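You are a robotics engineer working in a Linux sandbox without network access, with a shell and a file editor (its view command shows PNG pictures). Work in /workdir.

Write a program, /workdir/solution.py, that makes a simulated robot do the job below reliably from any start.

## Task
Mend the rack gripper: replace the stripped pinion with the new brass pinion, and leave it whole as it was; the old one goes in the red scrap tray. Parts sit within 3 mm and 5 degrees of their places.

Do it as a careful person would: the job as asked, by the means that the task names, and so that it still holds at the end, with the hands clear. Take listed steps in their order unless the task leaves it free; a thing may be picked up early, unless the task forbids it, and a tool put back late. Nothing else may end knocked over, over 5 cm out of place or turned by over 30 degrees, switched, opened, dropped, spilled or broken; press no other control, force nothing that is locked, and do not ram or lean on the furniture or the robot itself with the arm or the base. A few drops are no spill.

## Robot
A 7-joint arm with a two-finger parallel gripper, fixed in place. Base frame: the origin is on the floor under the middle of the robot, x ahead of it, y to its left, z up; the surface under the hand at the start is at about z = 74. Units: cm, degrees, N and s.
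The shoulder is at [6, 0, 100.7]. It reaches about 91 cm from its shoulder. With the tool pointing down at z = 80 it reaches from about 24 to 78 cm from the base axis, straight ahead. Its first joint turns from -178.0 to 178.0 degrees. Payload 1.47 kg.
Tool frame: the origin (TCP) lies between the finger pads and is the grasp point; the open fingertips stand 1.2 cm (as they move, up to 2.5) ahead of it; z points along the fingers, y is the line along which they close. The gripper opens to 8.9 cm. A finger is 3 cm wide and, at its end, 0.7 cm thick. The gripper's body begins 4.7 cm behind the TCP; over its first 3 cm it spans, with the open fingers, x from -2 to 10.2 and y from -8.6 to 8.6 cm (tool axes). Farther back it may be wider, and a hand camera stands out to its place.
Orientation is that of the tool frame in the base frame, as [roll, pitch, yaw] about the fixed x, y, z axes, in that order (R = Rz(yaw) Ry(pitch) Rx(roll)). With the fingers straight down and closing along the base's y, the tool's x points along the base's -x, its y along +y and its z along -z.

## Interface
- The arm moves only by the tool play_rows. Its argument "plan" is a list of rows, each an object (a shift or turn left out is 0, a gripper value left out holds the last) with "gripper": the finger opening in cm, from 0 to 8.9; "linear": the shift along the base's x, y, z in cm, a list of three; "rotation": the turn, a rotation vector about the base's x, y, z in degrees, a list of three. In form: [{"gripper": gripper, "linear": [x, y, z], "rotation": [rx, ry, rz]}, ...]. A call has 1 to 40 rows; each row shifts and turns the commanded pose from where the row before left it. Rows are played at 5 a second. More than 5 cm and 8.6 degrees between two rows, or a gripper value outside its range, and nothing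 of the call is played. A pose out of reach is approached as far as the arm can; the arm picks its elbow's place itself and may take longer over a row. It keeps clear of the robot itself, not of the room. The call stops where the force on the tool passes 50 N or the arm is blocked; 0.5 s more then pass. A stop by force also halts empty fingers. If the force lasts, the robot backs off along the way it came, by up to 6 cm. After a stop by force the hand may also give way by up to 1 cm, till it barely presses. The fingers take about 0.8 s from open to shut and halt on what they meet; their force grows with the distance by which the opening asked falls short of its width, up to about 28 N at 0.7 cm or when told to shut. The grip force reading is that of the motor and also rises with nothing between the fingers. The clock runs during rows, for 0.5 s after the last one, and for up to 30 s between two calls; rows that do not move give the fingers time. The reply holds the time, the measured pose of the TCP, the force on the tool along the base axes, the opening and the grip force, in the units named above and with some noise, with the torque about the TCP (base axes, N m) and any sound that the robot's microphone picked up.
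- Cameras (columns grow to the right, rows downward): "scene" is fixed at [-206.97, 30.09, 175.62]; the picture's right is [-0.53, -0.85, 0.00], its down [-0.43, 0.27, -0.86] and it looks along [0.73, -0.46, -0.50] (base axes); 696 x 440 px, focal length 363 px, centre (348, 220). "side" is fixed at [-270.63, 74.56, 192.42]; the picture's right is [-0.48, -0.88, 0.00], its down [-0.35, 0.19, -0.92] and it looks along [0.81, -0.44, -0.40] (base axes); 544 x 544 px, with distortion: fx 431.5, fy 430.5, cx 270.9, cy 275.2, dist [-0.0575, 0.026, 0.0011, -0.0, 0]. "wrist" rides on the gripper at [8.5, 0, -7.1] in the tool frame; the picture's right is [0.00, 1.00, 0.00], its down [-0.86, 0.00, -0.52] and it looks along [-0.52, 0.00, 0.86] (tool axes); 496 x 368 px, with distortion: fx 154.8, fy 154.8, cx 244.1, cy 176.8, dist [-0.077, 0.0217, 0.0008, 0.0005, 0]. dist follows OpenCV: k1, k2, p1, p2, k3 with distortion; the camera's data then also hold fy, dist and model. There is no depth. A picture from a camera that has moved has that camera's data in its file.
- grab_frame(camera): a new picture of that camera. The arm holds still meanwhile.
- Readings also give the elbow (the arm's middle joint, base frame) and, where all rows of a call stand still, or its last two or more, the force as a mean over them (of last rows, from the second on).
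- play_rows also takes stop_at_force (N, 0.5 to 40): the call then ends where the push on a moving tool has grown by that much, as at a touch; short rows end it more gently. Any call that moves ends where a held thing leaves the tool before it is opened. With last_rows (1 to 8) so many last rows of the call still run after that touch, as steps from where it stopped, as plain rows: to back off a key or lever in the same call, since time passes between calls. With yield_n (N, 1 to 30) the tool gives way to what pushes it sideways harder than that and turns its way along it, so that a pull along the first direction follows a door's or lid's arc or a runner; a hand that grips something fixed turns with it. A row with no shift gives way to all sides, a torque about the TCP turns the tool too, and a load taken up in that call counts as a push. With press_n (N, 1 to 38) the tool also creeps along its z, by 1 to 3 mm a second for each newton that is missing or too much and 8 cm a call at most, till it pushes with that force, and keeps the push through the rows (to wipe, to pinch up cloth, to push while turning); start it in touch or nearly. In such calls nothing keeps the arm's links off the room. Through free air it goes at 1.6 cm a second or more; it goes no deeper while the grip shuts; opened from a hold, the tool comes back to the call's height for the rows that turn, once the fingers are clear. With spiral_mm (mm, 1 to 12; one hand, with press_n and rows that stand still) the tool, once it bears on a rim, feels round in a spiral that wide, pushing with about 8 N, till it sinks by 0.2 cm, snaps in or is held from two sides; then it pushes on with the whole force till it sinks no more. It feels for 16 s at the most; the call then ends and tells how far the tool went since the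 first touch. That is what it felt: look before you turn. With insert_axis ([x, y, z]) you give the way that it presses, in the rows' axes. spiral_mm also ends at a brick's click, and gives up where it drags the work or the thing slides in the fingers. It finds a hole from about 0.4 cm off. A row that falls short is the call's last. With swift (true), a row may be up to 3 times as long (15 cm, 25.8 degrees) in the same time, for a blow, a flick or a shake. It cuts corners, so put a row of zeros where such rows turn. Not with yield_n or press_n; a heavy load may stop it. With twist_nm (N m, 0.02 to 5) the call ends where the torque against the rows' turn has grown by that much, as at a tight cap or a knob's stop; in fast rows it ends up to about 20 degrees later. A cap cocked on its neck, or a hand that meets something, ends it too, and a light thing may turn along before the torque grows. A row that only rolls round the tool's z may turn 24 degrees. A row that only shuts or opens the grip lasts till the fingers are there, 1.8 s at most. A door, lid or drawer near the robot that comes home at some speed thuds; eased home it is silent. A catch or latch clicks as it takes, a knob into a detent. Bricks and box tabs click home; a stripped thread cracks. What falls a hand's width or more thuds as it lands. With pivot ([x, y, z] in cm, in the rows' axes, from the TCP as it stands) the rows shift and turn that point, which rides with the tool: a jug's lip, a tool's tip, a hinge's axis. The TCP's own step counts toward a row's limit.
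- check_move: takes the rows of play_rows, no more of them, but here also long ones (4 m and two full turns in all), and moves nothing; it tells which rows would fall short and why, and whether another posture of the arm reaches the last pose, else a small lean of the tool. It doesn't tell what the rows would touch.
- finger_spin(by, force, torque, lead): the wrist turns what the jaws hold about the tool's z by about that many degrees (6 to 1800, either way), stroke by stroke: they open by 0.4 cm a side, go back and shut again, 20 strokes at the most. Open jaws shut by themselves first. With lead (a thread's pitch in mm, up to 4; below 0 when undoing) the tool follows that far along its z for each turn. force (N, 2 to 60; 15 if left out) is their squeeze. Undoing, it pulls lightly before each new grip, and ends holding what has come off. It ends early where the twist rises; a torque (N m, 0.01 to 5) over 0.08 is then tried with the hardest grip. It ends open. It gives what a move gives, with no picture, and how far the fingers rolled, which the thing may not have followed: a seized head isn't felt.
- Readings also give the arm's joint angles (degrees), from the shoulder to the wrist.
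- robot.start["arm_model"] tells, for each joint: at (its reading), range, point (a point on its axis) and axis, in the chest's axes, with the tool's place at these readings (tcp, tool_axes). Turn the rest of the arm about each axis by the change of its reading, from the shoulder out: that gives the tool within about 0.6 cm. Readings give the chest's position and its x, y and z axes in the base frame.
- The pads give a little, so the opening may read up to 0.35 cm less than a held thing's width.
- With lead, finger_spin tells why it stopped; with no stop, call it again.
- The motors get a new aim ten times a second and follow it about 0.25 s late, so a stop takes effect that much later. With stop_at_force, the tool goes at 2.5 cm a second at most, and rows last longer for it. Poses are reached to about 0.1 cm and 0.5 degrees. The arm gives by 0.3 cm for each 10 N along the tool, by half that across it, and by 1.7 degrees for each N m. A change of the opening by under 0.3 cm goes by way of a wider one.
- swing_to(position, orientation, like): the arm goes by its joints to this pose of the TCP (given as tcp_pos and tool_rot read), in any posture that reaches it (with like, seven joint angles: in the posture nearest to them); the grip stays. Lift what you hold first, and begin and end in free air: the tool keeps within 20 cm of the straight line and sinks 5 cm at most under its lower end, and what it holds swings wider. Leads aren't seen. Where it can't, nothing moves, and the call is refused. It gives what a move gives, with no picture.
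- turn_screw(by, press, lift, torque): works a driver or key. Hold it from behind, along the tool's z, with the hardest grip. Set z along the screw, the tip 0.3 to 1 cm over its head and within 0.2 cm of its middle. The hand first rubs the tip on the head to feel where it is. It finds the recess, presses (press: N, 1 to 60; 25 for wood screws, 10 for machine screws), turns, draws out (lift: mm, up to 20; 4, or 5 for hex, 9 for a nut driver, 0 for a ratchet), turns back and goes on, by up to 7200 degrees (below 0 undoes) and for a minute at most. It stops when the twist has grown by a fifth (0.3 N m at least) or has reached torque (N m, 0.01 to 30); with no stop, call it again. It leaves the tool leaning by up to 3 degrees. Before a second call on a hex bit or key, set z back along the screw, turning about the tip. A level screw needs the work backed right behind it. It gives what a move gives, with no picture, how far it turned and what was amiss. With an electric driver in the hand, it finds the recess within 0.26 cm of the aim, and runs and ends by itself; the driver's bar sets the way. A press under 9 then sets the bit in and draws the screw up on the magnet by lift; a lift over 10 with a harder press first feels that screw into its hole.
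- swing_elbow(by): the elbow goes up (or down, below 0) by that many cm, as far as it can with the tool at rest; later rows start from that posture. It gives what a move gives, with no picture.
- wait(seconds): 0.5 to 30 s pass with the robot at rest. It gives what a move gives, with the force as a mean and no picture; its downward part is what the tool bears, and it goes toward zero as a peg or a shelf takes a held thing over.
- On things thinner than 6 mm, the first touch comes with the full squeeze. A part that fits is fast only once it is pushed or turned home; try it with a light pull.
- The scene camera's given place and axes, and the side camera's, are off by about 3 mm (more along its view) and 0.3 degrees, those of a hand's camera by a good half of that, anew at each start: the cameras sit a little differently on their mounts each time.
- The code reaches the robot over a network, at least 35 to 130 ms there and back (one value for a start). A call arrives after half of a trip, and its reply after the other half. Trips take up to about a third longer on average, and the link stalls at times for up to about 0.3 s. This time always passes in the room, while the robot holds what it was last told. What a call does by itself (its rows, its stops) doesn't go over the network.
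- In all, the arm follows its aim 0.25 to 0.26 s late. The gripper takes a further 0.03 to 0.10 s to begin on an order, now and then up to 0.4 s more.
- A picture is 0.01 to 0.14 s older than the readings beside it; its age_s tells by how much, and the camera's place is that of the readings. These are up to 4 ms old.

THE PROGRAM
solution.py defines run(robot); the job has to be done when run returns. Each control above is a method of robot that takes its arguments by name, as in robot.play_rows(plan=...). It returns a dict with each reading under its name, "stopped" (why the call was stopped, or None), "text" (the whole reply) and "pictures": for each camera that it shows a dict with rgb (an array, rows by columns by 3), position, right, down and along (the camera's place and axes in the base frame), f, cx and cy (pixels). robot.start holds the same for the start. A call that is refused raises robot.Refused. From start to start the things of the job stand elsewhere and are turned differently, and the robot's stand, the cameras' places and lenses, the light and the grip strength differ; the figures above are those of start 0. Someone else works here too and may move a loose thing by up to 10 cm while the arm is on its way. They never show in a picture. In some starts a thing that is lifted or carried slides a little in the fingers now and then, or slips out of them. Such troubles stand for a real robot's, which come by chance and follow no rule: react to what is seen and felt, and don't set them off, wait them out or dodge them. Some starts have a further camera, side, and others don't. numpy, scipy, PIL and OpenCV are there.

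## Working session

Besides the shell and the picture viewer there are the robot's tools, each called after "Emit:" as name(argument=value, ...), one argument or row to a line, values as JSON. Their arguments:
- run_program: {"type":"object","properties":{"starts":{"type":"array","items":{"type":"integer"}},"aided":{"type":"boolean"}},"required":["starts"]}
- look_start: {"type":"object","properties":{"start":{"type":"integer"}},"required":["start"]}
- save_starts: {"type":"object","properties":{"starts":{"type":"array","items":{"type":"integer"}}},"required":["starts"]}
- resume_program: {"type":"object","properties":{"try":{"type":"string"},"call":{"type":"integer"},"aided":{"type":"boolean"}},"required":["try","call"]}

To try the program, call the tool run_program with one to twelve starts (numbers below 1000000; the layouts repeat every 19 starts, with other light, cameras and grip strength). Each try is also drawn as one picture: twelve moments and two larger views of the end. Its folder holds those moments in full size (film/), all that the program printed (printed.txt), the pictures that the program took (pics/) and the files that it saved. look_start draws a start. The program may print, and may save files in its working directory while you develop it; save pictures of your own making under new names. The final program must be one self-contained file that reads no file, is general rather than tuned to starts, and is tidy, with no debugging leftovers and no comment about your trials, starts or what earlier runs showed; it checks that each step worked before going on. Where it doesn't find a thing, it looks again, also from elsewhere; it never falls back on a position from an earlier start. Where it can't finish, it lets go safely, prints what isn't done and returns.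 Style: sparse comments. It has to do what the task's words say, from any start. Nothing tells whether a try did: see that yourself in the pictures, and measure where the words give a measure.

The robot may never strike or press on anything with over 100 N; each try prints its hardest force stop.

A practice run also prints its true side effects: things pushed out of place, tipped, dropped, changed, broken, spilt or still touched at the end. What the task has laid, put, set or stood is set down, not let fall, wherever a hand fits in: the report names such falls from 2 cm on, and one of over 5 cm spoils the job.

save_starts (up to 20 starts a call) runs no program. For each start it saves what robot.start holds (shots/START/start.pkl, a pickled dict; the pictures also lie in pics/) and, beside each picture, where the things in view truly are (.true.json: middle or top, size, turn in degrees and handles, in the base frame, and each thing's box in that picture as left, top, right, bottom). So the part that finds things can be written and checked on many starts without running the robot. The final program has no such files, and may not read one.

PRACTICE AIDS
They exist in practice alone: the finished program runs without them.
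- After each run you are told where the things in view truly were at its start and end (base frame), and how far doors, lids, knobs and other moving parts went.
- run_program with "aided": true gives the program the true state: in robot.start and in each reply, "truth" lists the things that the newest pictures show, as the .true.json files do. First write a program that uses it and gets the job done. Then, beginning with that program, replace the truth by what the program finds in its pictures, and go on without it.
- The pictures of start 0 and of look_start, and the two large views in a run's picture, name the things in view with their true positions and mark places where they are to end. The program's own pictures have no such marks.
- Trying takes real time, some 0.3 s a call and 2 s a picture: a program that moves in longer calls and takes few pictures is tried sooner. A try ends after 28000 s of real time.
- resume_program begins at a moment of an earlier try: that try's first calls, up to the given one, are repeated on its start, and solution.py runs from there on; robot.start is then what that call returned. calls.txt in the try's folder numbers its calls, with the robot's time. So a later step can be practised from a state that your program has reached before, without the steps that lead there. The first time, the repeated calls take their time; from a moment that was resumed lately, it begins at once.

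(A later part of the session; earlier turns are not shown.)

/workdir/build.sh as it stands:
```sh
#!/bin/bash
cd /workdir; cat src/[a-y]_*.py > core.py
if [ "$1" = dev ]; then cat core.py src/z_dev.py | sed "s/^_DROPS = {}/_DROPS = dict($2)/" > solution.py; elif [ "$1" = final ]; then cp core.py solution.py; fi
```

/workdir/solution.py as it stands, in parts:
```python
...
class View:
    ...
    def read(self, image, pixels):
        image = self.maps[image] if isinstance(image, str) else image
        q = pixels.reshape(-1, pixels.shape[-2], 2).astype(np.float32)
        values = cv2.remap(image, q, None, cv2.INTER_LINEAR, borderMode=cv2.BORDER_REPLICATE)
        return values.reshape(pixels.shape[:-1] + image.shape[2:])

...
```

```bash
cd /workdir && cat src/d_arm.py src/z_dev.py
```

```text
class Trouble(Exception):
    """A step went wrong and may be tried again."""


def azimuth(point):
    return np.degrees(np.arctan2(point[1] - SHOULDER[1], point[0] - SHOULDER[0]))


def lag(point, heading):
    """The wrist's roll for this heading; its range is about 0 to 360."""
    return (azimuth(point) - heading) % 360


def strain(place, heading, tilt):
    """How near a pose comes to the ends of the wrist's roll and of the arm's reach."""
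    wrist = place - 26.9 * tool_axes(heading, tilt)[:, 2] - 7.6 * along(azimuth(place))
    return np.interp(abs(lag(place, heading) - 180), [130, 155, 165], [0, 1, 30]) + \
        np.interp(np.linalg.norm(wrist - SHOULDER), [16, 22, 61.5, 63.5, 65], [30, 0, 0, 1.5, 30])


class Arm:
    def __init__(self, robot):
        self.robot, self.reading, self.camera = robot, robot.start, Camera()
        self.held = self.grasp = None
        self.snapped = False
        self.sync()

    @property
    def position(self):
        return np.array(self.reading['tcp_pos'], float)

    @property
    def axes(self):
        return Rotation.from_euler('xyz', self.reading['tool_rot'], degrees=True).as_matrix()

    @property
    def opening(self):
        return float(self.reading['gripper_width'])

    @property
    def force(self):
        return np.array(self.reading['contact_force'], float)

    def sync(self):
        self.aim, self.aim_axes = self.position, self.axes
        across, ahead = self.aim_axes[:, 1], self.aim_axes[:, 2]
        heading = np.degrees(np.arctan2(-across[0], across[1]))
        roll = 180 + self.reading['joint angles'][6]
        self.heading = azimuth(self.aim) - roll - wrap(lag(self.aim, heading) - roll)
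        self.tilt = np.degrees(np.arctan2(ahead @ along(heading), -ahead[2]))

    def note(self, reply):
        self.reading, part = reply, self.held
        sounds = str(reply.get('heard', ''))
        if 'snap' in sounds or 'pop' in sounds:
            self.snapped = sounds.rfind('snap') > sounds.rfind('pop')
        if part:
            part.centre, part.axes = self.position + self.axes @ self.grasp[0], self.axes @ self.grasp[1]
            if self.opening < 0.25 or 'left the tool' in str(reply['stopped']):
                self.held = None
                part.lose()
                self.play([{'gripper': 1.0}, {'linear': [0, 0, 0.3]}])
                self.sync()
                raise Trouble(f'the {part.name} slipped out of the fingers')

    def play(self, rows, **options):
        self.note(self.robot.play_rows(plan=rows, **options))
        if self.reading['stopped'] or 'out of reach' in self.reading['text'] or 'press_n' in options:
            self.sync()
        return bool(self.reading['stopped'])

    def move(self, target, heading=None, tilt=None, step=4.0, opening=None, **options):
        """Go in a straight line; tells whether something stopped the move."""
        heading = self.heading if heading is None else azimuth(target) - lag(target, heading)
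        tilt = self.tilt if tilt is None else tilt
        shift, turn, lean = target - self.aim, heading - self.heading, tilt - self.tilt
        rest = Rotation.from_matrix(tool_axes(self.heading, self.tilt).T @ self.aim_axes).as_rotvec(degrees=True)
        count = int(max(np.linalg.norm(shift) / step, (np.hypot(turn, lean) + np.linalg.norm(rest)) / 8)) + 1
        rows, axes = [], self.aim_axes
        for share in np.arange(1, count + 1) / count:
            goal = tool_axes(self.heading + share * turn, self.tilt + share * lean) \
                @ Rotation.from_rotvec((1 - share) * rest, degrees=True).as_matrix()
            rows.append({'linear': (shift / count).tolist(),
                         'rotation': Rotation.from_matrix(goal @ axes.T).as_rotvec(degrees=True).tolist()})
            axes = goal
        if opening is not None:
            rows[0]['gripper'] = float(opening)
        self.aim, self.aim_axes, self.heading, self.tilt = np.array(target, float), axes, heading, tilt
        return any(self.play(rows[first:first + 40], **options) for first in range(0, count, 40))

    def shift(self, by, step=1.0, **options):
        count = min(40, int(np.linalg.norm(by) / step) + 1)
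        self.aim = self.aim + by
        return self.play([{'linear': (by / count).tolist()}] * count, **options)

    def go(self, target, heading=None, tilt=None, **options):
        """A move through free air."""
        if self.move(target, heading, tilt, **options):
            raise Trouble('the hand met something on its way')
        if np.linalg.norm(self.position - target) > 1.5:
            self.sync()
            raise Trouble('a pose is out of reach')

    def lower(self, target):
        """Come down toward a place, ready to stop at a touch."""
        back = self.aim - target
        if self.move(target, step=0.5, stop_at_force=5):
            self.shift(2 * back / max(np.linalg.norm(back), 0.1))
            raise Trouble('the hand met something on its way down')

    def settle(self, target, point=None, within=0.05):
        """Bring the TCP, or another point that rides with the tool, onto the target."""
        offset = np.zeros(3) if point is None else (point - self.position) @ self.axes
        for _ in range(5):
            error = target - self.position - self.axes @ offset
            if np.hypot(*error[:2]) < within and abs(error[2]) < 2 * within or np.linalg.norm(self.force) > 4:
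                break
            self.shift(error * (0.6 if np.linalg.norm(error) < 0.3 else 0.9))

    def swing(self, target, heading, tilt=0.0):
        """Go by the joints, into the posture with the elbow upright."""
        like = [azimuth(target), 10, 0, 100, 0, 75, lag(target, heading) - 180]
        angles = Rotation.from_matrix(tool_axes(heading, tilt)).as_euler('xyz', degrees=True)
        try:
            self.note(self.robot.swing_to(position=target.tolist(), orientation=angles.tolist(), like=like))
        except self.robot.Refused:
            self.move(target, heading, tilt)
        self.sync()

    def hold(self, part):
        self.held, self.grasp = part, ((part.centre - self.position) @ self.axes, self.axes.T @ part.axes)

    def grip(self, part, least, most):
        before = self.opening
        self.play([{'gripper': 0.0}])
        if not least < self.opening < most:
            self.release(before)
            raise Trouble(f'the {part.name} was not caught')
        self.hold(part)

    def release(self, opening=None):
        """Open the fingers and draw them back."""
        self.held = None
        self.play([{'gripper': min(8.9, opening or self.opening + SLACK)}])
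        self.shift(-4 * self.aim_axes[:, 2])

    def look(self):
        picture = self.robot.grab_frame(camera='wrist')['pictures']['wrist']
        return View(self.camera, picture, self.position, self.axes, self.opening)


def hand_points(opening):
    """Points on the skin of the hand and wrist (tool frame), the fingertips as far out as they get in closing."""
    y, tip = opening / 2, tip_reach(opening - SLACK)
    finger = ((y - SLACK / 2, tip), (y, tip), (y + 0.7, tip), (y + 0.9, 1.3), (y + 1.1, 0.4), (y + 1.4, -0.9),
              (y + 1.7, -2.1), (y + 3, -3.0), (y + 3.8, -3.5), (y + 4.6, -4.1), (y + 4.8, -6))
    points = [(x, side * b, z) for x in np.linspace(-1.5, 1.5, 5) for side in (-1, 1) for b, z in finger]
    points += [(x, b, -4.5) for x in (-2, 0, 2) for b in np.linspace(-5.5, 5.5, 9)]
    points += [(x, b, -4.7) for x in np.linspace(2, 10.2, 8) for b in np.linspace(-3, 3, 5)]
    points += [(x, b, -10) for x in (-4.5, 3, 11) for b in (-5, 0, 5)]
    points += [(*(radius * along(a))[:2], z) for radius, z in ((4.5, -14), (5, -18), (6, -23), (7, -29))
               for a in range(0, 360, 45)]
    return np.array(points)


class Bench:
    """The bare table, and the unknown things on it, which are taken to rise steeply from their edges."""

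    def __init__(self, views, centre, table, known):
        self.table, self.step = table, 0.5
        sheet = Sheet(views, centre, 45, self.step)
        self.corner = np.array([sheet.x[0, 0], sheet.y[0, 0]])
        self.cells = np.stack([sheet.x, sheet.y, np.full(sheet.x.shape, table)], -1)
        once = np.max([view.visible(self.cells) * view.sample('wood', self.cells) for view in views], 0) > 0.5
        patches = ndimage.label(ndimage.binary_opening(once, iterations=2))[0]
        wood = patches == np.bincount(patches[patches > 0], minlength=1).argmax()
        self.room = ndimage.distance_transform_edt(wood & (sheet.layer('wood', table)[0] > 0.6)) * self.step
        before = np.max([self.lookup(wood, at(SHOULDER, 0) + s * (self.cells - at(SHOULDER, 0)), 0)
                         for s in np.linspace(0.2, 1, 50)], 0)
        taken = np.min([body.distance(self.cells + 2 * UP) for body in known], 0) < 2.5
        unknown = ndimage.binary_opening(before & ~wood & ~taken, iterations=3)
        self.margin = (ndimage.distance_transform_edt(~unknown) - ndimage.distance_transform_edt(unknown)) * self.step
        self.on_table = taken | before & ~unknown

    def lookup(self, grid, points, outside):
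        index = (points[..., 1::-1] - self.corner[::-1]) / self.step
        return ndimage.map_coordinates(grid, np.moveaxis(index, -1, 0), order=0, cval=outside)

    def distance(self, points):
        margin, height = self.lookup(self.margin, points, 9), points[..., 2] - self.table
        return np.maximum.reduce([margin, (height - 2.5 + 2 * margin) / 2.24, height - 28])




# ---- development harness
import pickle as _pk, time as _time, sys as _sys, traceback as _tb
class _Spy:
    def __init__(s, robot):
        s.r, s.start, s.Refused, s.k, s.last, s.T, s.n = robot, robot.start, robot.Refused, 0, robot.start, {}, 0
        s.rng = np.random.default_rng(int(_time.time() * 10) % 100000)
        s.log = open('log.txt', 'w')
        if 'wrist' in robot.start['pictures']: s.dump(robot.start, 'start')
    def who(s):
        return '>'.join(f.name for f in _tb.extract_stack() if f.filename == __file__ and f.name not in ('who', 'due', '_w', 'call', 'run', '_run', 'work', 'attempt', 'play', '<genexpr>', 'guesses', 'overviews', 'view_by', '<module>', '<lambda>', 'dump'))
    def dump(s, o, name):
        for t in o.get('truth') or []:
            if 'centre' in t: s.T[t['name']] = t
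        pic = dict(o['pictures']['wrist']); R = Rotation.from_euler('xyz', s.last['tool_rot'], degrees=True).as_matrix()
        pic.update(tcp=np.array(s.last['tcp_pos']), rot=R, truth=o.get('truth'), w=s.last['gripper_width'], mount=_JOB[0].arm.camera.mount.copy() if _JOB else np.zeros(6))
        _pk.dump(pic, open(f'{s.k:02d}_{name}.pkl', 'wb')); s.k += 1
        near = [(t['name'], np.round(R.T @ (t['centre'] - pic['tcp']), 2).tolist(), t.get('yaw'), t.get('tilt')) for t in o.get('truth') or [] if 'centre' in t and ('pinion' in t['name'] or 'cover' in t['name']) and np.linalg.norm(t['centre'] - pic['tcp']) < 6]
        print('   PIC', s.k - 1, name, near, file=s.log, flush=True)
    def due(s):
        part = _JOB and _JOB[0].arm.held
        if not part or not s.who().endswith('travel>go>move') or _DROPS.get(part.name[:3], 0) <= 0: return False
        if s.rng.random() > 0.55: return False
        _DROPS[part.name[:3]] -= 1
        return True
    def drop(s, kw):
        g, plan = s.rng, kw['plan']; k = int(g.integers(0, len(plan) + 1)); w = s.last['gripper_width']
        if k: s.r.play_rows(plan=plan[:k]); s.n += 1
        a = g.random() * 360; up = g.choice([0, 0, 1.5]); rot = (along(a) * g.choice([0, 4, 7]) * (up > 0)).tolist(); side = along(g.random() * 360) * 0.3
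        rows = [{'linear': [0, 0, up / 2]}] * 2 + [{'rotation': rot}] * 4 + [{'linear': side.tolist(), 'gripper': w + 0.8}] * 3 + [{}] * 2 + [{'rotation': [-x for x in rot], 'linear': [0, 0, 0.8]}] * 4
        s.r.play_rows(plan=rows); s.n += 1
        s.r.play_rows(plan=[{'linear': [0, 0, 0.8]}] * 3); s.n += 1
        o = s.r.play_rows(plan=[{'gripper': 0.0}])
        print('  TEST DROP', _JOB[0].arm.held.name, 'at', o['tcp_pos'], 'up', up, 'rot %.0f' % (4 * np.linalg.norm(rot)))
        return o
    def __getattr__(s, name):
        def call(**kw):
            o = s.drop(kw) if name == 'play_rows' and s.due() else getattr(s.r, name)(**kw); s.n += 1
            if name == 'grab_frame':
                s.dump(o, s.who().replace('>look', '').replace('>', '-')[:60])
            elif 'tcp_pos' in o:
                s.last = o
                print(s.n, s.who(), len(kw.get('plan', [])), {k: v for k, v in kw.items() if k not in ('plan', 'position', 'orientation', 'like')} or '', 't', o['time_s'], 'at', o['tcp_pos'], o['tool_rot'], 'F', o['contact_force'], 'w', o['gripper_width'], 'J', [round(j) for j in o['joint angles']], (o['stopped'] or '')[:70], o.get('heard', ''), 'REACH' if 'out of reach' in o['text'] else '', file=s.log, flush=True)
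            return o
        return call
_JOB = []
_DROPS = {}
_init = Job.__init__
def _new(self, robot):
    _init(self, robot); _JOB.append(self)
Job.__init__ = _new
_run = run
_work = Job.work
def _w(self):
    try: _work(self)
    except Trouble: raise
    except Exception: _tb.print_exc(limit=-3); raise
Job.work = _w
_find_pose = find_pose
def find_pose(part, views, guess, table, bodies):
    t0 = _time.process_time(); c, R, q = _find_pose(part, views, guess, table, bodies); spy = _JOB[0].arm.robot
    t = spy.T.get({'cover': 'gear cover'}.get(part.name, part.name))
    print('  pose', part.name[:5], 'pic', spy.k - 1, np.round(c, 1), 'tilt %.0f q %.2f' % (np.degrees(np.arccos(np.clip(R[2, 2], -1, 1))), q), '| true', t and (t['centre'], t['tilt']))
    _pk.dump(dict(name=part.name, pics=list(range(spy.k - len(views), spy.k)), guess=guess, table=table, bodies=[(b.boxes, b.origin, b.axes) for b in bodies], c=c, R=R, q=q, true=t, mount=views[0].camera.mount, drift=views[0].camera.drift, wood=views[0].camera.wood), open(f'pose_{spy.k - 1}.pk', 'wb'))
    return c, R, q
def run(robot):
    spy = _Spy(robot); t0 = _time.process_time()
    try:
        _run(spy)
    finally:
        j = _JOB[0]
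        print('calls', spy.n, 'pics', spy.k, 'cpu %.0f' % (_time.process_time() - t0), 't', spy.last['time_s'], 'housing', j.housing and np.round(j.housing.origin, 2), j.housing and round(j.housing.yaw, 1), 'seat', j.seat and np.round(j.seat.origin, 2))
        _pk.dump(dict(bench=j.bench and vars(j.bench), housing=j.housing and (j.housing.origin, j.housing.yaw), tray=j.tray and (j.tray.origin, j.tray.yaw)), open('state.pk', 'wb'))
```

```bash
cd /workdir && head -c 29000 src/e_job.py
```

```text
Option = namedtuple('Option', 'liking opening poses')


class Workshop:
    """What is known of the bench, and the ways of getting about it and of finding things on it."""

    def __init__(self, robot):
        self.arm, self.table = Arm(robot), TABLE_ABOUT
        self.housing = self.bench = self.tray = None
        self.jarred = False
        self.cover = Cover('cover', 'dark')
        self.old, self.brass = Pinion('stripped pinion', 'pale'), Pinion('brass pinion', 'brass')

    @property
    def shaft(self):
        return self.housing.origin + FLOOR * UP

    def bodies(self, but=None):
        parts = [p.body for p in (self.cover, self.old, self.brass)
                 if p.centre is not None and p is not but and p is not self.arm.held]
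        return [body for body in (self.housing, self.tray) if body is not None] + parts

    def skin(self, opening):
        points, arm = hand_points(opening), self.arm
        return np.vstack([points, arm.grasp[0] + arm.held.points @ arm.grasp[1].T]) if arm.held else points

    def swept(self, poses, opening):
        skin = self.skin(opening)
        return np.vstack([place + skin @ tool_axes(heading, tilt).T for place, heading, tilt in poses])

    def clearance(self, points, but=None):
        return min(thing.distance(points).min() for thing in self.bodies(but) + [self.bench])

    def choose(self, options, but=None):
        """The best liked option that also has room for the hand and suits the arm; and that room."""
        best, merit, roll = None, -np.inf, lag(self.arm.aim, self.arm.heading)
        for option in sorted(options, key=lambda o: -o.liking):
            if option.liking <= merit:
                break
            value = option.liking - max(strain(*pose) for pose in option.poses)
            value -= 0.002 * abs(lag(*option.poses[0][:2]) - roll)
            if value > merit:
                room = self.clearance(self.swept(option.poses, option.opening), but)
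                value -= np.interp(room, [-5, 0, 0.5, 2], [30, 6, 1, 0])
                if value > merit:
                    best, merit = (option, room), value
        if best is None:
            raise Trouble('there is no pose for the hand')
        return best

    def rise(self):
        arm = self.arm
        if arm.aim[2] < self.table + HIGH - 4:
            arm.move(at(arm.aim, max(arm.aim[2], self.table + 14)))
            arm.go(at(SHOULDER + min(apart(arm.aim, SHOULDER), 58) * along(azimuth(arm.aim)), self.table + HIGH - 2))

    def travel(self, target, heading, tilt=0.0, opening=None):
        """Rise no more than needed, cross over and stay above the target."""
        arm = self.arm
        if abs(arm.reading['joint angles'][2]) > 70:
            self.rise()
            arm.swing(arm.aim, arm.heading)
        turn = azimuth(target) - lag(target, heading) - arm.heading
        path = [(at(arm.aim + s * (target - arm.aim), 0), arm.heading + s * turn, arm.tilt + s * (tilt - arm.tilt))
                for s in np.linspace(0, 1, 25)]
        points = self.swept(path, max(arm.opening, opening or 0))
        z = max(target[2], self.table + 2.6 - points[:, 2].min())
        while z < self.table + HIGH and self.clearance(points + z * UP) < 0.7:
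            z += 0.5
        if z > arm.aim[2] + 0.2:
            arm.go(at(arm.aim, z), step=2.0)
        arm.go(at(target, z), heading, tilt, opening=opening, step=2.5 if arm.held else 4.0)

    def view_by(self, options):
        option = self.choose(options)[0]
        place, heading, tilt = option.poses[0]
        self.travel(place, heading, tilt, None if self.arm.held else option.opening)
        if self.arm.aim[2] > place[2] + 1:
            self.arm.go(place)
        return self.arm.look()

    def view_over(self, place, opening):
        return self.view_by(Option(-0.2 * rise, opening, [(place + 6 * along(heading) + rise * UP, heading, 0)])
                            for heading in self.arm.heading + np.arange(0, 360, 15) for rise in (12, 16))

    def view_aslant(self, place, views):
        """Look at a place from a side that is new and open."""
        options, bodies = [], [self.housing]
        for heading, (back, rise) in product(range(0, 360, 15), ((4, 8), (2, 12), (-2, 16))):
            tcp = place - back * along(heading) + rise * UP
            eye = tcp + tool_axes(heading) @ CAMERA
            blocked = (first_hit(bodies, eye, place + disc(1.5, 0, 0))[1] < 0.9).mean()
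            novelty = min(np.linalg.norm(eye - view.eye) for view in views)
            options.append(Option(0.12 * min(novelty, 18) - 0.1 * rise - 4 * blocked, 8.9, [(tcp, heading, 0)]))
        return self.view_by(options)

    def overview(self, outward, aside):
        """Look down from high up, at a place given relative to the housing as seen from the robot."""
        bearing = azimuth(self.housing.origin)
        eye = self.housing.origin + outward * along(bearing) + aside * along(bearing + 90)
        eye = SHOULDER + np.clip(apart(eye, SHOULDER), 34, 57) * along(azimuth(eye))
        heading = azimuth(eye) - 110
        self.rise()
        self.arm.go(at(eye - tool_axes(heading, -20) @ CAMERA, self.table + HIGH - 2), heading, -20)
        return self.arm.look()

    def overviews(self):
        for outward, aside in ((-7, 0), (-7, 18), (-7, -18), (5, 8), (-20, 0), (-16, 32), (-16, -32)):
            yield self.overview(outward, aside)

    def find_gripper(self):
        """Sweep round until a second view, taken from above it, confirms a sighting."""
        arm, z = self.arm, self.table + HIGH + 2
        start = azimuth(arm.position)
        self.rise()
        for aside in (-20, -55, 15, -90, 50, -125, 85, -35, 0, -70, 35):
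            bearing, radius, sighting = np.clip(start + aside, -150, 150), 52, None
            for _ in range(3):
                arm.swing(at(SHOULDER + radius * along(bearing), z), bearing - 110, -20)
                view = arm.look()
                body = find_housing(view, self.table)
                if body is None:
                    break
                if sighting and apart(body.origin, sighting[0].origin) < 2:
                    self.housing = body
                    return [sighting[1], view]
                sighting = body, view
                bearing, radius = azimuth(body.origin) - 4, np.clip(apart(body.origin, SHOULDER), 40, 58)
        raise Trouble('the rack gripper was not found')

    def survey(self):
        views = self.find_gripper() + [self.overview(-7, 16), self.overview(-7, -16)]
        self.housing = fit(self.housing, views, ('orange', 'dark'), free=(1, 1, 0.5, 5))[0]
        self.table = self.housing.origin[2]
        self.tray = find_tray(views, self.housing.origin, 40, self.table)
        spots = find_pinions(views, self.housing.origin, 35, self.table)
        close = self.measure_housing(views)
        self.bench = Bench(views + close, self.housing.origin, self.table, self.bodies())
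        if spots:
            self.brass.stand(at(spots[0], self.table))

    def measure_housing(self, views):
        """Close views from three sides fix the housing's place and the error of the camera's mount."""
        arm, centre, close = self.arm, self.housing.origin, []
        heading = min((self.housing.yaw, self.housing.yaw + 180), key=lambda h: abs(lag(centre, h) - 150))
        way = -1 if lag(centre, heading) < 180 else 1
        side = min(180, (325 - lag(centre, heading)) if way < 0 else lag(centre, heading) - 35)
        for turn, ahead, tilt, height in ((side, 2, 0, 13), (side, 8, 0, 13), (side / 2, 4, -25, 14),
                                          (0, 8, 0, 13), (0, 1, 0, 12.5)):
            h = heading + way * turn
            arm.go(at(centre + ahead * along(h), self.table + height), h, tilt, opening=8.9)
            close.append(arm.look())
        body, share = fit(Body(CLOSED_HOUSING, centre, heading), views + close, ('orange', 'dark'),
                          free=(1, 1, 0.3, 5), calibrate=True, reaches=(6, 3, 2, 2))
        if share < 0.45:
            raise Trouble('the rack gripper could not be measured')
        self.table = body.origin[2]
        self.housing = Body(HOUSING + PINS, body.origin, body.yaw)
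        self.cover.stand(body.origin + WALL * UP, body.yaw)
        return close

    def find_scrap_tray(self):
        for view in self.overviews():
            tray = find_tray([view], self.housing.origin, 40, self.table)
            if tray is not None:
                self.tray = find_tray([self.view_over(tray.origin, self.arm.opening)], tray.origin, 20, self.table)
                if self.tray is not None:
                    return
        raise Trouble('the scrap tray was not found')

    def examine(self, part, guess, tried):
        """Look at the blobs round a guess from three sides; tells whether one of them is the part."""
        above = self.view_over(guess, 8.9)
        blobs = [blob for blob in find_blobs(part, above, self.bench, self.bodies(), guess, 14)
                 if all(apart(blob, place) > 2 for place in tried)]
        for blob in blobs[:2]:
            tried.append(blob)
            views = [above]
            for _ in range(2):
                views.append(self.view_aslant(blob, views))
            clarity, _, rise = pinion_on(self.shaft, views)
            if part is not self.cover and apart(blob, self.shaft) < 2 and clarity > 0.54:
                part.stand(self.shaft + rise * UP, self.housing.yaw)
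                return True
            centre, axes, quality = find_pose(part, views, blob, self.table, self.bodies())
            if quality > 0.25:
                part.centre, part.axes = centre, max((axes, axes @ turned(180)), key=lambda a: np.vdot(a, part.axes))
                return True
        return False

    def locate(self, part):
        """Find out where and how a part lies, beginning where it last was."""
        def guesses():
            if part.last is not None:
                yield at(part.last, self.table + (WALL if apart(part.last, self.housing.origin) < 6 else 1))
            for view in self.overviews():
                near = self.housing.origin if part.last is None else part.last
                yield from find_blobs(part, view, self.bench, self.bodies(), near, 35)[:2]

        part.lose()
        self.jarred |= part.last is not None and apart(part.last, self.shaft) < 6
        tried = []
        for guess in guesses():
            if all(apart(guess, place) > 2 for place in tried):
                try:
                    if self.examine(part, guess, tried):
                        self.jarred |= apart(part.centre, self.shaft) < 8
                        return
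                except Trouble as trouble:
                    print(f'Looking for the {part.name}: {trouble}.')
        raise Trouble(f'the {part.name} was not found')


class Handling(Workshop):
    """Picking parts up, putting them down and standing them upright."""

    def approach(self, option, rise):
        place, heading, tilt = option.poses[0]
        above = place - rise * tool_axes(heading, tilt)[:, 2]
        self.travel(above, heading, tilt, option.opening)
        self.arm.lower(above)

    def close_on(self, part, place, least, most):
        self.arm.lower(place - 0.3 * self.arm.aim_axes[:, 2])
        self.arm.settle(place)
        self.arm.grip(part, least, most)

    def pull(self, length):
        arm, part = self.arm, self.arm.held
        if arm.shift(-length * arm.aim_axes[:, 2], step=0.2, stop_at_force=22):
            arm.release()
            raise Trouble(f'the {part.name} is stuck')

    def square_grip(self, part, turns=None):
        """The grip from straight above on an upright part, and the room that it has."""
        place = part.base + part.grip_height * UP
        return self.choose((Option(-0.3 * bool(turn), part.grip_width + SLACK,
                                   [(place + rise * UP, part.yaw + turn, 0) for rise in (0, 1.5, 3)])
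                            for turn in turns or range(0, 360, part.symmetry)), part)

    def grip_seated(self, part, turns):
        option = self.square_grip(part, turns)[0]
        self.approach(option, 3)
        self.close_on(part, option.poses[0][0], part.grip_width - 0.3, part.grip_width + 0.3)

    def pick_loose(self, part, right=True):
        """Pick a part up however it lies. Gives the tilt at which to set it down."""
        if part is not self.cover and apart(part.base, self.shaft) < 0.01:
            self.grip_seated(part, (-30, 30))
            self.pull(2.4)
            return 0.0
        options, tilts = [], [0] if apart(part.centre, self.shaft) < 0.6 else [30, 0, -20, -40]
        for (heading, flaw, width, point, deepest), tilt in product(part.grips(), tilts):
            goal = part.righting(heading, tilt) if right else tilt
            axes, after, skin = tool_axes(heading, tilt), tool_axes(heading, goal)[2], hand_points(width + SLACK)
            for side, depth in product((0, -0.6, 0.6, -1.1, 1.1), deepest * np.arange(1, -0.45, -0.125)):
                place = point - axes @ [side, 0, tip_reach(width) - depth]
                if place[2] + (skin @ axes[2]).min() < self.table + 0.15:
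                    continue
                fall = ((part.centre + part.points @ part.axes.T - place) @ axes @ after).min() - (skin @ after).min()
                liking = 3 * min(depth, 0.6) + 0.5 * depth - flaw - 0.7 * abs(side) - 0.01 * abs(tilt) \
                    + abs(goal - tilt) / 30 - max(fall - 0.2, 0)
                options.append(Option(liking, min(8.9, width + SLACK),
                                      [(place - back * axes[:, 2], heading, tilt) for back in (0, 1.5, 3)]))
        option, room = self.choose(options, part)
        if room < 0:
            raise Trouble(f'the fingers cannot get at the {part.name}')
        place, heading, tilt = option.poses[0]
        goal = part.righting(heading, tilt) if right else tilt
        self.approach(option, 3)
        self.close_on(part, place, 0.25, option.opening - 0.15)
        self.pull(2.5)
        return goal

    def placing(self, spot, heading, tilt):
        """The pose in which the held part is over a spot and it, or the fingers, just touch there."""
        axes = tool_axes(heading, tilt)
        depth = (self.skin(self.arm.opening) @ axes[2]).min()
        return at(spot - axes @ self.arm.grasp[0], spot[2] - depth), heading, tilt

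    def set_down(self, place):
        arm = self.arm
        arm.lower(place + 1.6 * UP)
        if not arm.shift(-2.6 * UP, step=0.15, stop_at_force=4):
            raise Trouble(f'nothing bore the {arm.held.name} where it was to stand')
        arm.release()

    def park(self, tilt=0.0):
        """Set the held part down on bare table near by; a fallen one with room to turn it over."""
        arm, part, bench = self.arm, self.arm.held, self.bench
        cells, room = bench.cells[::3, ::3].reshape(-1, 3), bench.room[::3, ::3].ravel()
        liking = np.minimum(room, 7) - 0.12 * np.linalg.norm(cells - part.centre, axis=1)
        liking += sum(np.minimum(body.distance(cells + 2 * UP), 8) for body in self.bodies())
        options = []
        for i in np.argsort(-liking)[:150]:
            for heading in azimuth(cells[i]) - np.array([90, 115, 245, 270]) if part.fallen else [arm.heading]:
                place = self.placing(cells[i], heading, tilt)[0]
                poses = [(place + UP, heading, tilt)]
                if part.fallen:
                    poses += [(cells[i] + 4 * UP, heading + turn, 30) for turn in (0, 180)]
                options.append(Option(liking[i], arm.opening + SLACK, poses))
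        place, heading, tilt = self.choose(options)[0].poses[0]
        self.travel(place + UP, heading, tilt)
        try:
            self.set_down(place - UP)
        except Trouble:
            if arm.held:
                bench.room[np.linalg.norm(bench.cells - at(place, self.table), axis=-1) < 7] = 0
            raise

    def stand_up(self, part):
        """Regrip a part until it stands upright on the table, with room for the hand round it."""
        part.fallen = True
        for _ in range(6):
            self.locate(part)
            if part.axes[2, 2] > 0.995 and abs(part.base[2] - self.table) < 0.15 and self.square_grip(part)[1] > 0.6:
                part.fallen = False
                return
            self.park(self.pick_loose(part))
        raise Trouble(f'the {part.name} could not be stood up')

    def close_jaws(self):
        """A falling part may have shifted the racks: ease both jaws back to their stops."""
        arm, yaw, middle = self.arm, self.housing.yaw, self.housing.origin + 10.4 * UP
        self.approach(self.choose(Option(0, 0.0, [(middle, yaw + half, 0)]) for half in (0, 180))[0], 3)
        arm.lower(middle)
        for side in (0, 180):
            arm.move(middle + 4.4 * along(yaw + side), step=0.2, stop_at_force=4)
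            arm.go(middle, step=1.0)
        self.jarred = False

    def pick_upright(self, part, measure):
        """Grip a part squarely. measure(view, reach) updates its place, if it is seen within that reach."""
        arm = self.arm
        if part.fallen or part.centre is None:
            self.stand_up(part)
        if self.jarred:
            self.close_jaws()
        for _ in range(3):
            view = self.view_over(part.centre, part.grip_width + SLACK)
            seen = measure(view, 13)
            if not seen or apart(part.centre, view.eye) < 6.5:
                break
        option, room = self.square_grip(part)
        if not seen or room < 0.4:
            part.fallen = True
            raise Trouble(f'the {part.name} does not stand free where it was')
        self.approach(option, 4.8 - part.grip_height + 0.9)
        if not measure(arm.look(), 0.7):
            raise Trouble(f'the {part.name} has been moved')
        self.close_on(part, part.base + part.grip_height * UP, part.grip_width - 0.3, part.grip_width + 0.3)

    def empty_hand(self):
        if self.arm.held:
            self.arm.held.fallen = True
            self.pull(2.5)
            self.park()


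class Job(Handling):
    def __init__(self, robot):
        super().__init__(robot)
        self.seat = None
        self.steps = [('find the rack gripper', self.survey, 3),
                      ('take the cover off', self.take_cover_off, 8),
                      ('put the stripped pinion in the tray', self.scrap_old_pinion, 8),
                      ('fit the brass pinion', self.fit_brass, 10),
                      ('put the cover back', self.put_cover_back, 10)]

    def measure_brass(self, view, reach):
        brass = self.brass
        spots = [spot for spot in find_pinions([view], brass.base, reach + 3, self.table)
                 if apart(spot, brass.base) < reach + 0.3]
        if not spots:
            return False
        if reach < 1:
            top, contrast = find_bore(view, brass.base + PINION_HEIGHT * UP, 0.4)
            if contrast > 0.4:
                brass.stand(at(top, self.table), brass.yaw)
            return True
        top, contrast = find_bore(view, spots[0] + PINION_HEIGHT * UP)
        base = at(top, self.table) if contrast > 0.1 else spots[0]
        brass.stand(base, tooth_phase(view, base)[0])
        return True

    def measure_cover(self, view, reach):
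        cover = self.cover
        guesses = find_covers([view], cover.base, reach, self.table) if reach > 1 else [Body(COVER, cover.base, cover.yaw)]
        fits = [fit(guess, [view], ('dark',), reaches=(5, 3, 2), others=[self.housing]) for guess in guesses]
        body, share = max(fits, key=lambda f: f[1], default=(None, 0))
        if share < 0.5:
            return False
        turn = wrap(body.yaw - cover.yaw, 180)
        if reach < 1 and (apart(body.origin, cover.base) > reach or abs(turn) > 4):
            return False
        cover.stand(body.origin, cover.yaw + turn)
        return True

    def held_cover(self, depth):
        """The gripped cover as the camera sees it, or None; depth is how far its height may be off."""
        guess = Body(COVER, self.cover.base, self.cover.yaw)
        body, share = fit(guess, [self.arm.look()], ('dark',), free=(0.4, 0.4, depth, 1), reaches=(5, 3, 2),
                          others=[self.housing])
        return body if share > 0.4 else None

    def take_cover_off(self):
        cover = self.cover
        if cover.fallen:
            return self.stand_up(cover)
        self.grip_seated(cover, [0])
        self.seat = self.held_cover(0.01) or Body(COVER, cover.base, cover.yaw)
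        self.pull(1.6)
        self.park()

    def in_tray(self, point):
        u, v, height = self.tray.local(point)
        return abs(u) < 5 and abs(v) < 3.5 and height < 3

    def carry_to_tray(self):
        arm = self.arm
        for _ in range(4):
            tray = self.tray
            spots = [tray.world(np.array([u, v, TRAY_FLOOR + 0.8])) for u in (-2.5, 0, 2.5) for v in (-1, 0, 1)]
            options = [Option(-0.2 * apart(spot, tray.origin) + 0.05 * tilt, arm.opening + SLACK,
                              [self.placing(spot + rise * UP, heading, tilt) for rise in (0, 3)])
                       for spot, heading, tilt in product(spots, range(0, 360, 15), (0, -20))]
            option = self.choose(options)[0]
            above, heading, tilt = option.poses[1]
            self.travel(above, heading, tilt)
            arm.lower(above)
            self.tray = find_tray([arm.look()], tray.origin, 15, self.table)
            if self.tray is None:
                self.find_scrap_tray()
            elif apart(self.tray.origin, tray.origin) < 1 and abs(wrap(self.tray.yaw - tray.yaw, 180)) < 15:
                return self.set_down(option.poses[0][0] - 0.8 * UP)
        raise Trouble('the scrap tray could not be reached')

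    def scrap_old_pinion(self):
        old = self.old
        if self.tray is None:
            self.find_scrap_tray()
        if old.fallen:
            self.locate(old)
        else:
            old.stand(self.shaft, self.housing.yaw)
        self.pick_loose(old, right=False)
        self.carry_to_tray()
        old.fallen = True
        if not any(map(self.in_tray, find_blobs(old, self.arm.look(), self.bench, self.bodies(old), old.centre, 8))):
            self.locate(old)
            if not self.in_tray(old.centre):
                raise Trouble('the stripped pinion is not in the tray')

    def put_on_shaft(self):
        arm, brass, shaft = self.arm, self.brass, self.shaft
        above = shaft + (brass.grip_height + 2.6) * UP
        heading = self.housing.yaw - wrap(brass.yaw - arm.heading, 30) + 0.5
        heading += min((-30, 30), key=lambda turn: abs(lag(above, heading + turn) - 180))
        self.travel(above, heading)
        arm.lower(above)
        top = brass.base + PINION_HEIGHT * UP
        seen, contrast = find_bore(arm.look(), top, 0.5)
        if abs(arm.opening - HUB_WIDTH) > 0.25 or contrast > 0.4 and apart(seen, top) > 0.45:
            raise Trouble('the brass pinion has shifted in the fingers')
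        if contrast > 0.4:
            brass.centre += seen - top
            arm.hold(brass)
        arm.settle(shaft + 2.3 * UP, brass.base)
        arm.shift(-2.7 * UP, step=0.1, stop_at_force=10)
        if brass.base[2] > shaft[2] + 1.25:
            arm.play([{}] * 5, press_n=8, spiral_mm=4)
        if brass.base[2] > shaft[2] + 1.25:
            raise Trouble('the brass pinion did not go onto the shaft')
        arm.release()

    def fit_brass(self):
        """On the shaft, a pinion that rides on the racks or has pushed them aside is turned into line."""
        arm, brass = self.arm, self.brass
        self.pick_upright(brass, self.measure_brass)
        self.put_on_shaft()
        heading = arm.heading
        for count, extra in enumerate((0, 3, -3, 7, 12, 0)):
            clarity, phase, rise = pinion_on(self.shaft, [arm.look()])
            brass.stand(self.shaft + rise * UP, phase)
            seated, skew = rise < 0.25, wrap(phase - self.housing.yaw - 8, 30) + 8
            print('  teeth %.1f clarity %.2f rise %.1f' % (skew, clarity, rise))
            if clarity < 0.35:
                break
            if seated and (abs(skew) < 3.5 or count > 2):
                return
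            arm.go(arm.aim, heading, 0)
            self.close_on(brass, brass.base + brass.grip_height * UP, HUB_WIDTH - 0.3, HUB_WIDTH + 0.3)
            if not seated:
                arm.shift(0.2 * UP)
            arm.move(arm.aim, heading - (skew if seated else wrap(skew - extra, 30)), 0, twist_nm=0.3)
            arm.shift(-(rise + 0.7) * UP, step=0.1, stop_at_force=10)
            arm.release()
        brass.fallen = True
        raise Trouble('the brass pinion is not seated')

    def put_cover_back(self):
        arm, cover, seat = self.arm, self.cover, self.seat
        self.pick_upright(cover, self.measure_cover)
        above = seat.origin + (cover.grip_height + 1.6) * UP
        flip = 180 * round((cover.yaw - arm.heading) / 180)
        heading = min((seat.yaw - flip, seat.yaw), key=lambda h: strain(above, h, 0) > 2)
        self.travel(above, heading)
        arm.lower(above)
        seen = self.held_cover(1.0)
        if seen is None or abs(arm.opening - COVER_WIDTH) > 0.25:
            raise Trouble('the cover has shifted in the fingers')
        print('  held cover', np.round((seen.origin - cover.base) @ arm.axes, 2), round(wrap(seen.yaw - arm.heading, 180), 1))
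        cover.stand(seen.origin, seen.yaw)
        arm.hold(cover)
        arm.snapped = False
        for du, dv in ((0, 0), (.13, 0), (-.13, 0), (0, .13), (0, -.13), (.26, 0), (-.26, 0)):
            arm.settle(seat.world(np.array([du, dv, 1.1])), cover.base, 0.04)
            arm.shift(-2.0 * UP, step=0.1, stop_at_force=20)
            if arm.snapped:
                break
            arm.shift(0.6 * UP, step=0.2)
        else:
            raise Trouble('the cover did not snap home')
        arm.release()
        cover.stand(seat.origin, seat.yaw)
        body, share = fit(seat, [arm.look()], ('dark',), free=(0.05, 0.05, 1, 1), others=[self.housing])
        print('  cover rise %.2f %.2f' % (body.origin[2] - seat.origin[2], share))
        if not arm.snapped or share < 0.4 or body.origin[2] > seat.origin[2] + 0.35:
            cover.fallen = True
            raise Trouble('the cover is not seated')

    def work(self):
        while self.steps:
            name, step, tries = self.steps[0]
            for left in reversed(range(tries)):
                try:
                    self.empty_hand()
                    step()
                    break
                except (Trouble, self.arm.robot.Refused) as trouble:
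                    print(f'Trying to {name}: {trouble}.')
                    if not left:
                        raise
            self.steps.pop(0)

    def stand_clear(self):
        for action in (self.empty_hand, self.empty_hand, self.rise):
            try:
                action()
            except (Trouble, self.arm.robot.Refused) as trouble:
                print(f'Standing clear: {trouble}.')


def run(robot):
    job = Job(robot)
    try:
        job.work()
        print('Done: the brass pinion is fitted, the cover is back on and the stripped pinion is in the tray.')
    except Exception as trouble:
        print(f'Stopped ({trouble}). Not done: {", ".join(step[0] for step in job.steps)}.')
    job.stand_clear()
```

```bash
cd /workdir && tail -c +29001 src/e_job.py
```

```text
(no output)
```

```bash
cd /workdir && ./build.sh dev "cov=1,str=1,bra=1" && grep -n "^_DROPS" solution.py && python3 -c "import ast;ast.parse(open('solution.py').read())" && cat lg.sh && ls runs | tail -8
```

```text
1462:_DROPS = dict(cov=1,str=1,bra=1)
#!/bin/bash
# lg.sh run [grep pattern] [from] [count]
grep -E "${2:-.}" runs/$1/log.txt | sed -E 's/pick_upright>//; s/scrap_old_pinion/scrap/; s/put_cover_back/back/; s/take_cover_off/off/; s/fit_brass/fitb/; s/>move//; s/\{.stop_at_force.: ([0-9]+)\}/f\1/; s/stopped in row ([0-9]+): (.{22}).{0,32}/STOP\1 \2/; s/, /,/g' | tail -n +${3:-1} | head -${4:-60} | cut -c1-210
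021_start32
022_start32
023_start32
024_start32
025_start19
025_start21
025_start22
025_start24
```

Emit:
run_program(
  starts=[19,22,24,25],
  aided=true,
)

```text
start 19: the program ran to its end; ended at 354 s after 217 calls; force stops 0; side effects: none; picture: runs/026_start19/film.png
truly, at the start (base frame, cm): brass pinion middle [31.4, 53.2, 75.0], turned 78.0 degrees; gear cover middle [37.3, 45.8, 80.3], turned -45.0 degrees; red scrap tray top [21.1, 56.4, 74.4], turned -45.0 degrees; red lead middle [62.7, 4.7, 74.3]; black gripper jaw middle [41.5, 42.6, 80.4], slid to 0.0 (shut 0.0, open 2.0)
truly, at the end (base frame, cm): gear cover middle [37.3, 45.8, 80.3], turned -45.0 degrees; stripped pinion middle [21.0, 56.7, 75.4], turned 109.0 degrees; red scrap tray top [21.1, 56.4, 74.4], turned -45.0 degrees; black gripper jaw middle [41.5, 42.6, 80.4], slid to 0.0 (shut 0.0, open 2.0); grey gripper jaw middle [33.2, 49.0, 80.4], slid to -0.0 (shut 0.0, open 2.0); gripper leaflet middle [50.3, 59.2, 87.3], turned -45.0 degrees; red scrap tray middle [21.1, 56.4, 75.4], turned -45.0 degrees
truly, parts that move: black gripper jaw slides from 0 (shut) to 20 (open) mm: 0 at the start, 0 to 0 on the way, 0 at the end; grey gripper jaw slides from 0 (shut) to 20 (open) mm: 0 at the start, 0 to 0 on the way, -0 at the end
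  TEST DROP cover at [38.26, 45.54, 89.14] up 0.0 rot 0
Trying to take the cover off: the cover slipped out of the fingers.
  pose cover pic 15 [37.4 46.  80.2] tilt 10 q 0.33 | true ([37.3, 45.8, 80.4], 0)
  pose cover pic 18 [29.7 35.5 74.8] tilt 0 q 0.88 | true ([29.6, 35.4, 74.8], 0)
  TEST DROP stripped pinion at [38.06, 45.31, 93.43] up 1.5 rot 16
Trying to put the stripped pinion in the tray: the stripped pinion slipped out of the fingers.
  pose strip pic 21 [42.4 55.5 75. ] tilt 180 q -0.26 | true ([18.3, 43.0, 75.0], 105)
  pose strip pic 25 [18.4 43.  75.2] tilt 90 q 0.63 | true ([18.3, 43.0, 75.0], 105)
  TEST DROP brass pinion at [31.21, 54.04, 86.28] up 1.5 rot 0
Trying to fit the brass pinion: the brass pinion slipped out of the fingers.
  pose brass pic 32 [31.2 53.2 75. ] tilt 0 q 0.78 | true ([31.2, 53.1, 75.0], 0)
  pose brass pic 35 [14.9 44.3 75. ] tilt 0 q 0.82 | true ([14.9, 44.3, 75.0], 0)
  teeth 3.4 clarity 0.79 rise 0.0
  held cover [ 0.06  0.03 -0.08] -0.0
  cover rise -0.07 0.73
Done: the brass pinion is fitted, the cover is back on and the stripped pinion is in the tray.
calls 217 pics 44 cpu 52 t 353.5 housing [37.33 45.82 73.95] 315.0 seat [37.4  45.8  79.45]

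start 22: the program ran to its end; ended at 269 s after 144 calls; force stops 0; side effects: gr pinion is still touched; picture: runs/026_start22/film.png
truly, at the start (base frame, cm): brass pinion middle [29.0, 66.4, 75.0], turned -154.0 degrees; gear cover middle [33.8, 49.4, 80.3], turned -45.0 degrees; red scrap tray top [17.5, 60.0, 74.4], turned -45.0 degrees; red scrap tray middle [17.5, 60.0, 75.4], turned -45.0 degrees
truly, at the end (base frame, cm): brass pinion middle [44.5, 54.1, 93.2], turned 175.0 degrees; gear cover middle [24.7, 40.4, 74.8], turned -115.0 degrees; black gripper jaw middle [38.0, 46.2, 80.4], slid to -0.0 (shut 0.0, open 2.0); grey gripper jaw middle [29.6, 52.5, 80.4], slid to -0.0 (shut 0.0, open 2.0); gripper leaflet middle [53.9, 69.5, 87.3], turned -53.0 degrees; red scrap tray middle [17.5, 60.0, 75.4], turned -45.0 degrees; red wire reel middle [76.6, 51.8, 75.2], turned 135.0 degrees; black wire reel middle [81.9, 46.5, 75.2], turned 172.0 degrees; green wire reel middle [82.8, 56.9, 75.2], turned -114.0 degrees
truly, parts that move: grey gripper jaw slides from 0 (shut) to 20 (open) mm: 0 at the start, 0 to 0 on the way, -0 at the end; black gripper jaw slides from 0 (shut) to 20 (open) mm: 0 at the start, 0 to 0.3 on the way, -0 at the end
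  TEST DROP cover at [27.75, 43.19, 85.97] up 0.0 rot 0
Trying to take the cover off: the cover slipped out of the fingers.
  pose cover pic 13 [27.9 43.2 74.8] tilt 0 q 0.88 | true ([27.9, 43.1, 74.8], 0)
  pose cover pic 16 [24.7 40.4 74.8] tilt 0 q 0.93 | true ([24.7, 40.4, 74.8], 0)
  TEST DROP stripped pinion at [34.6, 49.83, 90.26] up 0.0 rot 0
Trying to put the stripped pinion in the tray: the stripped pinion slipped out of the fingers.
  pose strip pic 19 [34.2 50.2 80.8] tilt 61 q 0.50 | true ([34.2, 50.2, 80.6], 56)
  TEST DROP brass pinion at [28.92, 66.16, 88.17] up 1.5 rot 16
Trying to fit the brass pinion: a pose is out of reach.
Trying to fit the brass pinion: a pose is out of reach.
Trying to fit the brass pinion: a pose is out of reach.
Trying to fit the brass pinion: a pose is out of reach.
Trying to fit the brass pinion: a pose is out of reach.
Trying to fit the brass pinion: a pose is out of reach.
Trying to fit the brass pinion: a pose is out of reach.
Trying to fit the brass pinion: a pose is out of reach.
Trying to fit the brass pinion: a pose is out of reach.
Trying to fit the brass pinion: a pose is out of reach.
Stopped (a pose is out of reach). Not done: fit the brass pinion, put the cover back.
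Standing clear: a pose is out of reach.
Standing clear: a pose is out of reach.
Standing clear: a pose is out of reach.
calls 144 pics 24 cpu 49 t 269.0 housing [33.79 49.36 74.01] 315.2 seat [33.87 49.32 79.51]

start 24: the program ran to its end; ended at 379 s after 127 calls; force stops 0; side effects: none; picture: runs/026_start24/film.png
truly, at the start (base frame, cm): brass pinion middle [36.6, 41.9, 75.0], turned -154.0 degrees; gear cover middle [26.7, 49.4, 80.3], turned -45.0 degrees; red scrap tray top [10.5, 60.0, 74.4], turned -45.0 degrees; black gripper jaw middle [30.9, 46.2, 80.4], slid to 0.0 (shut 0.0, open 2.0); grey gripper jaw middle [22.6, 52.5, 80.4], slid to 0.0 (shut 0.0, open 2.0); red scrap tray middle [10.5, 60.0, 75.4], turned -45.0 degrees
truly, at the end (base frame, cm): brass pinion middle [36.6, 41.9, 75.0], turned -154.0 degrees; gear cover middle [17.7, 40.4, 74.8], turned -106.0 degrees; stripped pinion middle [23.3, 52.6, 79.3], turned 41.0 degrees; red scrap tray top [10.5, 60.0, 74.4], turned -45.0 degrees; grey gripper jaw middle [22.6, 52.5, 80.4], slid to -0.0 (shut 0.0, open 2.0); black gripper jaw middle [30.9, 46.2, 80.4], slid to 0.0 (shut 0.0, open 2.0); gripper leaflet middle [36.1, 74.0, 87.3], turned -38.0 degrees; red scrap tray middle [10.5, 60.0, 75.4], turned -45.0 degrees
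truly, parts that move: black gripper jaw slides from 0 (shut) to 20 (open) mm: 0 at the start, 0 to 0 on the way, 0 at the end; grey gripper jaw slides from 0 (shut) to 20 (open) mm: 0 at the start, 0 to 0 on the way, -0 at the end
  TEST DROP cover at [19.01, 41.04, 89.28] up 0.0 rot 0
Trying to take the cover off: the cover slipped out of the fingers.
  pose cover pic 13 [20.3 42.9 74.8] tilt 0 q 0.87 | true ([20.3, 42.9, 74.8], 0)
  pose cover pic 16 [17.7 40.4 74.8] tilt 0 q 0.86 | true ([17.7, 40.4, 74.8], 0)
  TEST DROP stripped pinion at [27.64, 49.29, 92.1] up 0.0 rot 0
Trying to put the stripped pinion in the tray: the stripped pinion slipped out of the fingers.
  pose strip pic 19 [23.3 52.3 79.9] tilt 90 q 0.35 | true ([23.3, 52.6, 79.3], 77)
Trying to put the stripped pinion in the tray: the fingers cannot get at the stripped pinion.
  pose strip pic 22 [23.4 52.3 79.8] tilt 91 q 0.51 | true ([23.3, 52.6, 79.3], 77)
Trying to put the stripped pinion in the tray: the fingers cannot get at the stripped pinion.
  pose strip pic 25 [23.4 52.3 80.1] tilt 90 q 0.46 | true ([23.3, 52.6, 79.3], 77)
Trying to put the stripped pinion in the tray: the fingers cannot get at the stripped pinion.
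  pose strip pic 28 [23.4 52.4 80. ] tilt 91 q 0.51 | true ([23.3, 52.6, 79.3], 77)
Trying to put the stripped pinion in the tray: the fingers cannot get at the stripped pinion.
  pose strip pic 31 [23.3 52.3 80. ] tilt 91 q 0.53 | true ([23.3, 52.6, 79.3], 77)
Trying to put the stripped pinion in the tray: the fingers cannot get at the stripped pinion.
  pose strip pic 34 [23.4 52.4 80. ] tilt 90 q 0.52 | true ([23.3, 52.6, 79.3], 77)
Trying to put the stripped pinion in the tray: the fingers cannot get at the stripped pinion.
  pose strip pic 37 [23.4 52.3 80. ] tilt 92 q 0.52 | true ([23.3, 52.6, 79.3], 77)
Trying to put the stripped pinion in the tray: the fingers cannot get at the stripped pinion.
Stopped (the fingers cannot get at the stripped pinion). Not done: put the stripped pinion in the tray, fit the brass pinion, put the cover back.
calls 127 pics 38 cpu 217 t 379.1 housing [26.72 49.36 74.03] 315.1 seat [26.76 49.33 79.53]

start 25: the program ran to its end; ended at 393 s after 222 calls; force stops 0; side effects: none; picture: runs/026_start25/film.png
truly, at the start (base frame, cm): brass pinion middle [32.5, 40.1, 75.0], turned 14.0 degrees; gear cover middle [26.7, 49.4, 80.3], turned -45.0 degrees; red scrap tray top [10.5, 60.0, 74.4], turned -45.0 degrees; grey gripper jaw middle [22.6, 52.5, 80.4], slid to 0.0 (shut 0.0, open 2.0); black gripper jaw middle [30.9, 46.2, 80.4], slid to 0.0 (shut 0.0, open 2.0); red scrap tray middle [10.5, 60.0, 75.4], turned -45.0 degrees
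truly, at the end (base frame, cm): gear cover middle [26.7, 49.4, 80.3], turned 135.0 degrees; stripped pinion middle [10.1, 60.3, 75.4], turned 78.0 degrees; red scrap tray top [10.5, 60.0, 74.4], turned -45.0 degrees; grey gripper jaw middle [22.6, 52.5, 80.4], slid to -0.0 (shut 0.0, open 2.0); black gripper jaw middle [30.9, 46.2, 80.4], slid to -0.0 (shut 0.0, open 2.0); gripper leaflet middle [36.5, 65.1, 87.3], turned -40.0 degrees; red scrap tray middle [10.5, 60.0, 75.4], turned -45.0 degrees
truly, parts that move: grey gripper jaw slides from 0 (shut) to 20 (open) mm: 0 at the start, 0 to 12 on the way, -0 at the end; black gripper jaw slides from 0 (shut) to 20 (open) mm: 0 at the start, 0 to 0 on the way, -0 at the end
  TEST DROP stripped pinion at [19.67, 53.22, 93.56] up 0.0 rot 0
Trying to put the stripped pinion in the tray: the stripped pinion slipped out of the fingers.
  pose strip pic 13 [20.9 54.7 75.2] tilt 90 q 0.60 | true ([21.0, 54.7, 75.0], 105)
Trying to put the stripped pinion in the tray: the hand met something on its way down.
  pose strip pic 16 [20.9 54.8 75.2] tilt 90 q 0.50 | true ([21.0, 54.7, 75.0], 105)
  teeth -1.2 clarity 0.80 rise 0.0
  TEST DROP cover at [25.12, 46.96, 91.26] up 1.5 rot 16
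Trying to put the cover back: the cover slipped out of the fingers.
  pose cover pic 29 [18.2 45.5 74.8] tilt 180 q 0.77 | true ([18.2, 45.4, 74.8], 180)
  pose cover pic 32 [14.9 42.  76.6] tilt 90 q 0.61 | true ([15.0, 42.1, 76.6], 90)
  pose cover pic 35 [13.1 43.4 74.8] tilt 0 q 0.83 | true ([13.1, 43.3, 74.8], 0)
  held cover [ 0.03 -0.05 -0.11] -0.4
  cover rise 0.16 0.83
Done: the brass pinion is fitted, the cover is back on and the stripped pinion is in the tray.
calls 222 pics 40 cpu 60 t 393.1 housing [26.74 49.35 73.98] 315.0 seat [26.77 49.29 79.48]
```

```bash
cd /workdir && ./lg.sh 026_start22 . 140 40
```

```text
(no output)
```

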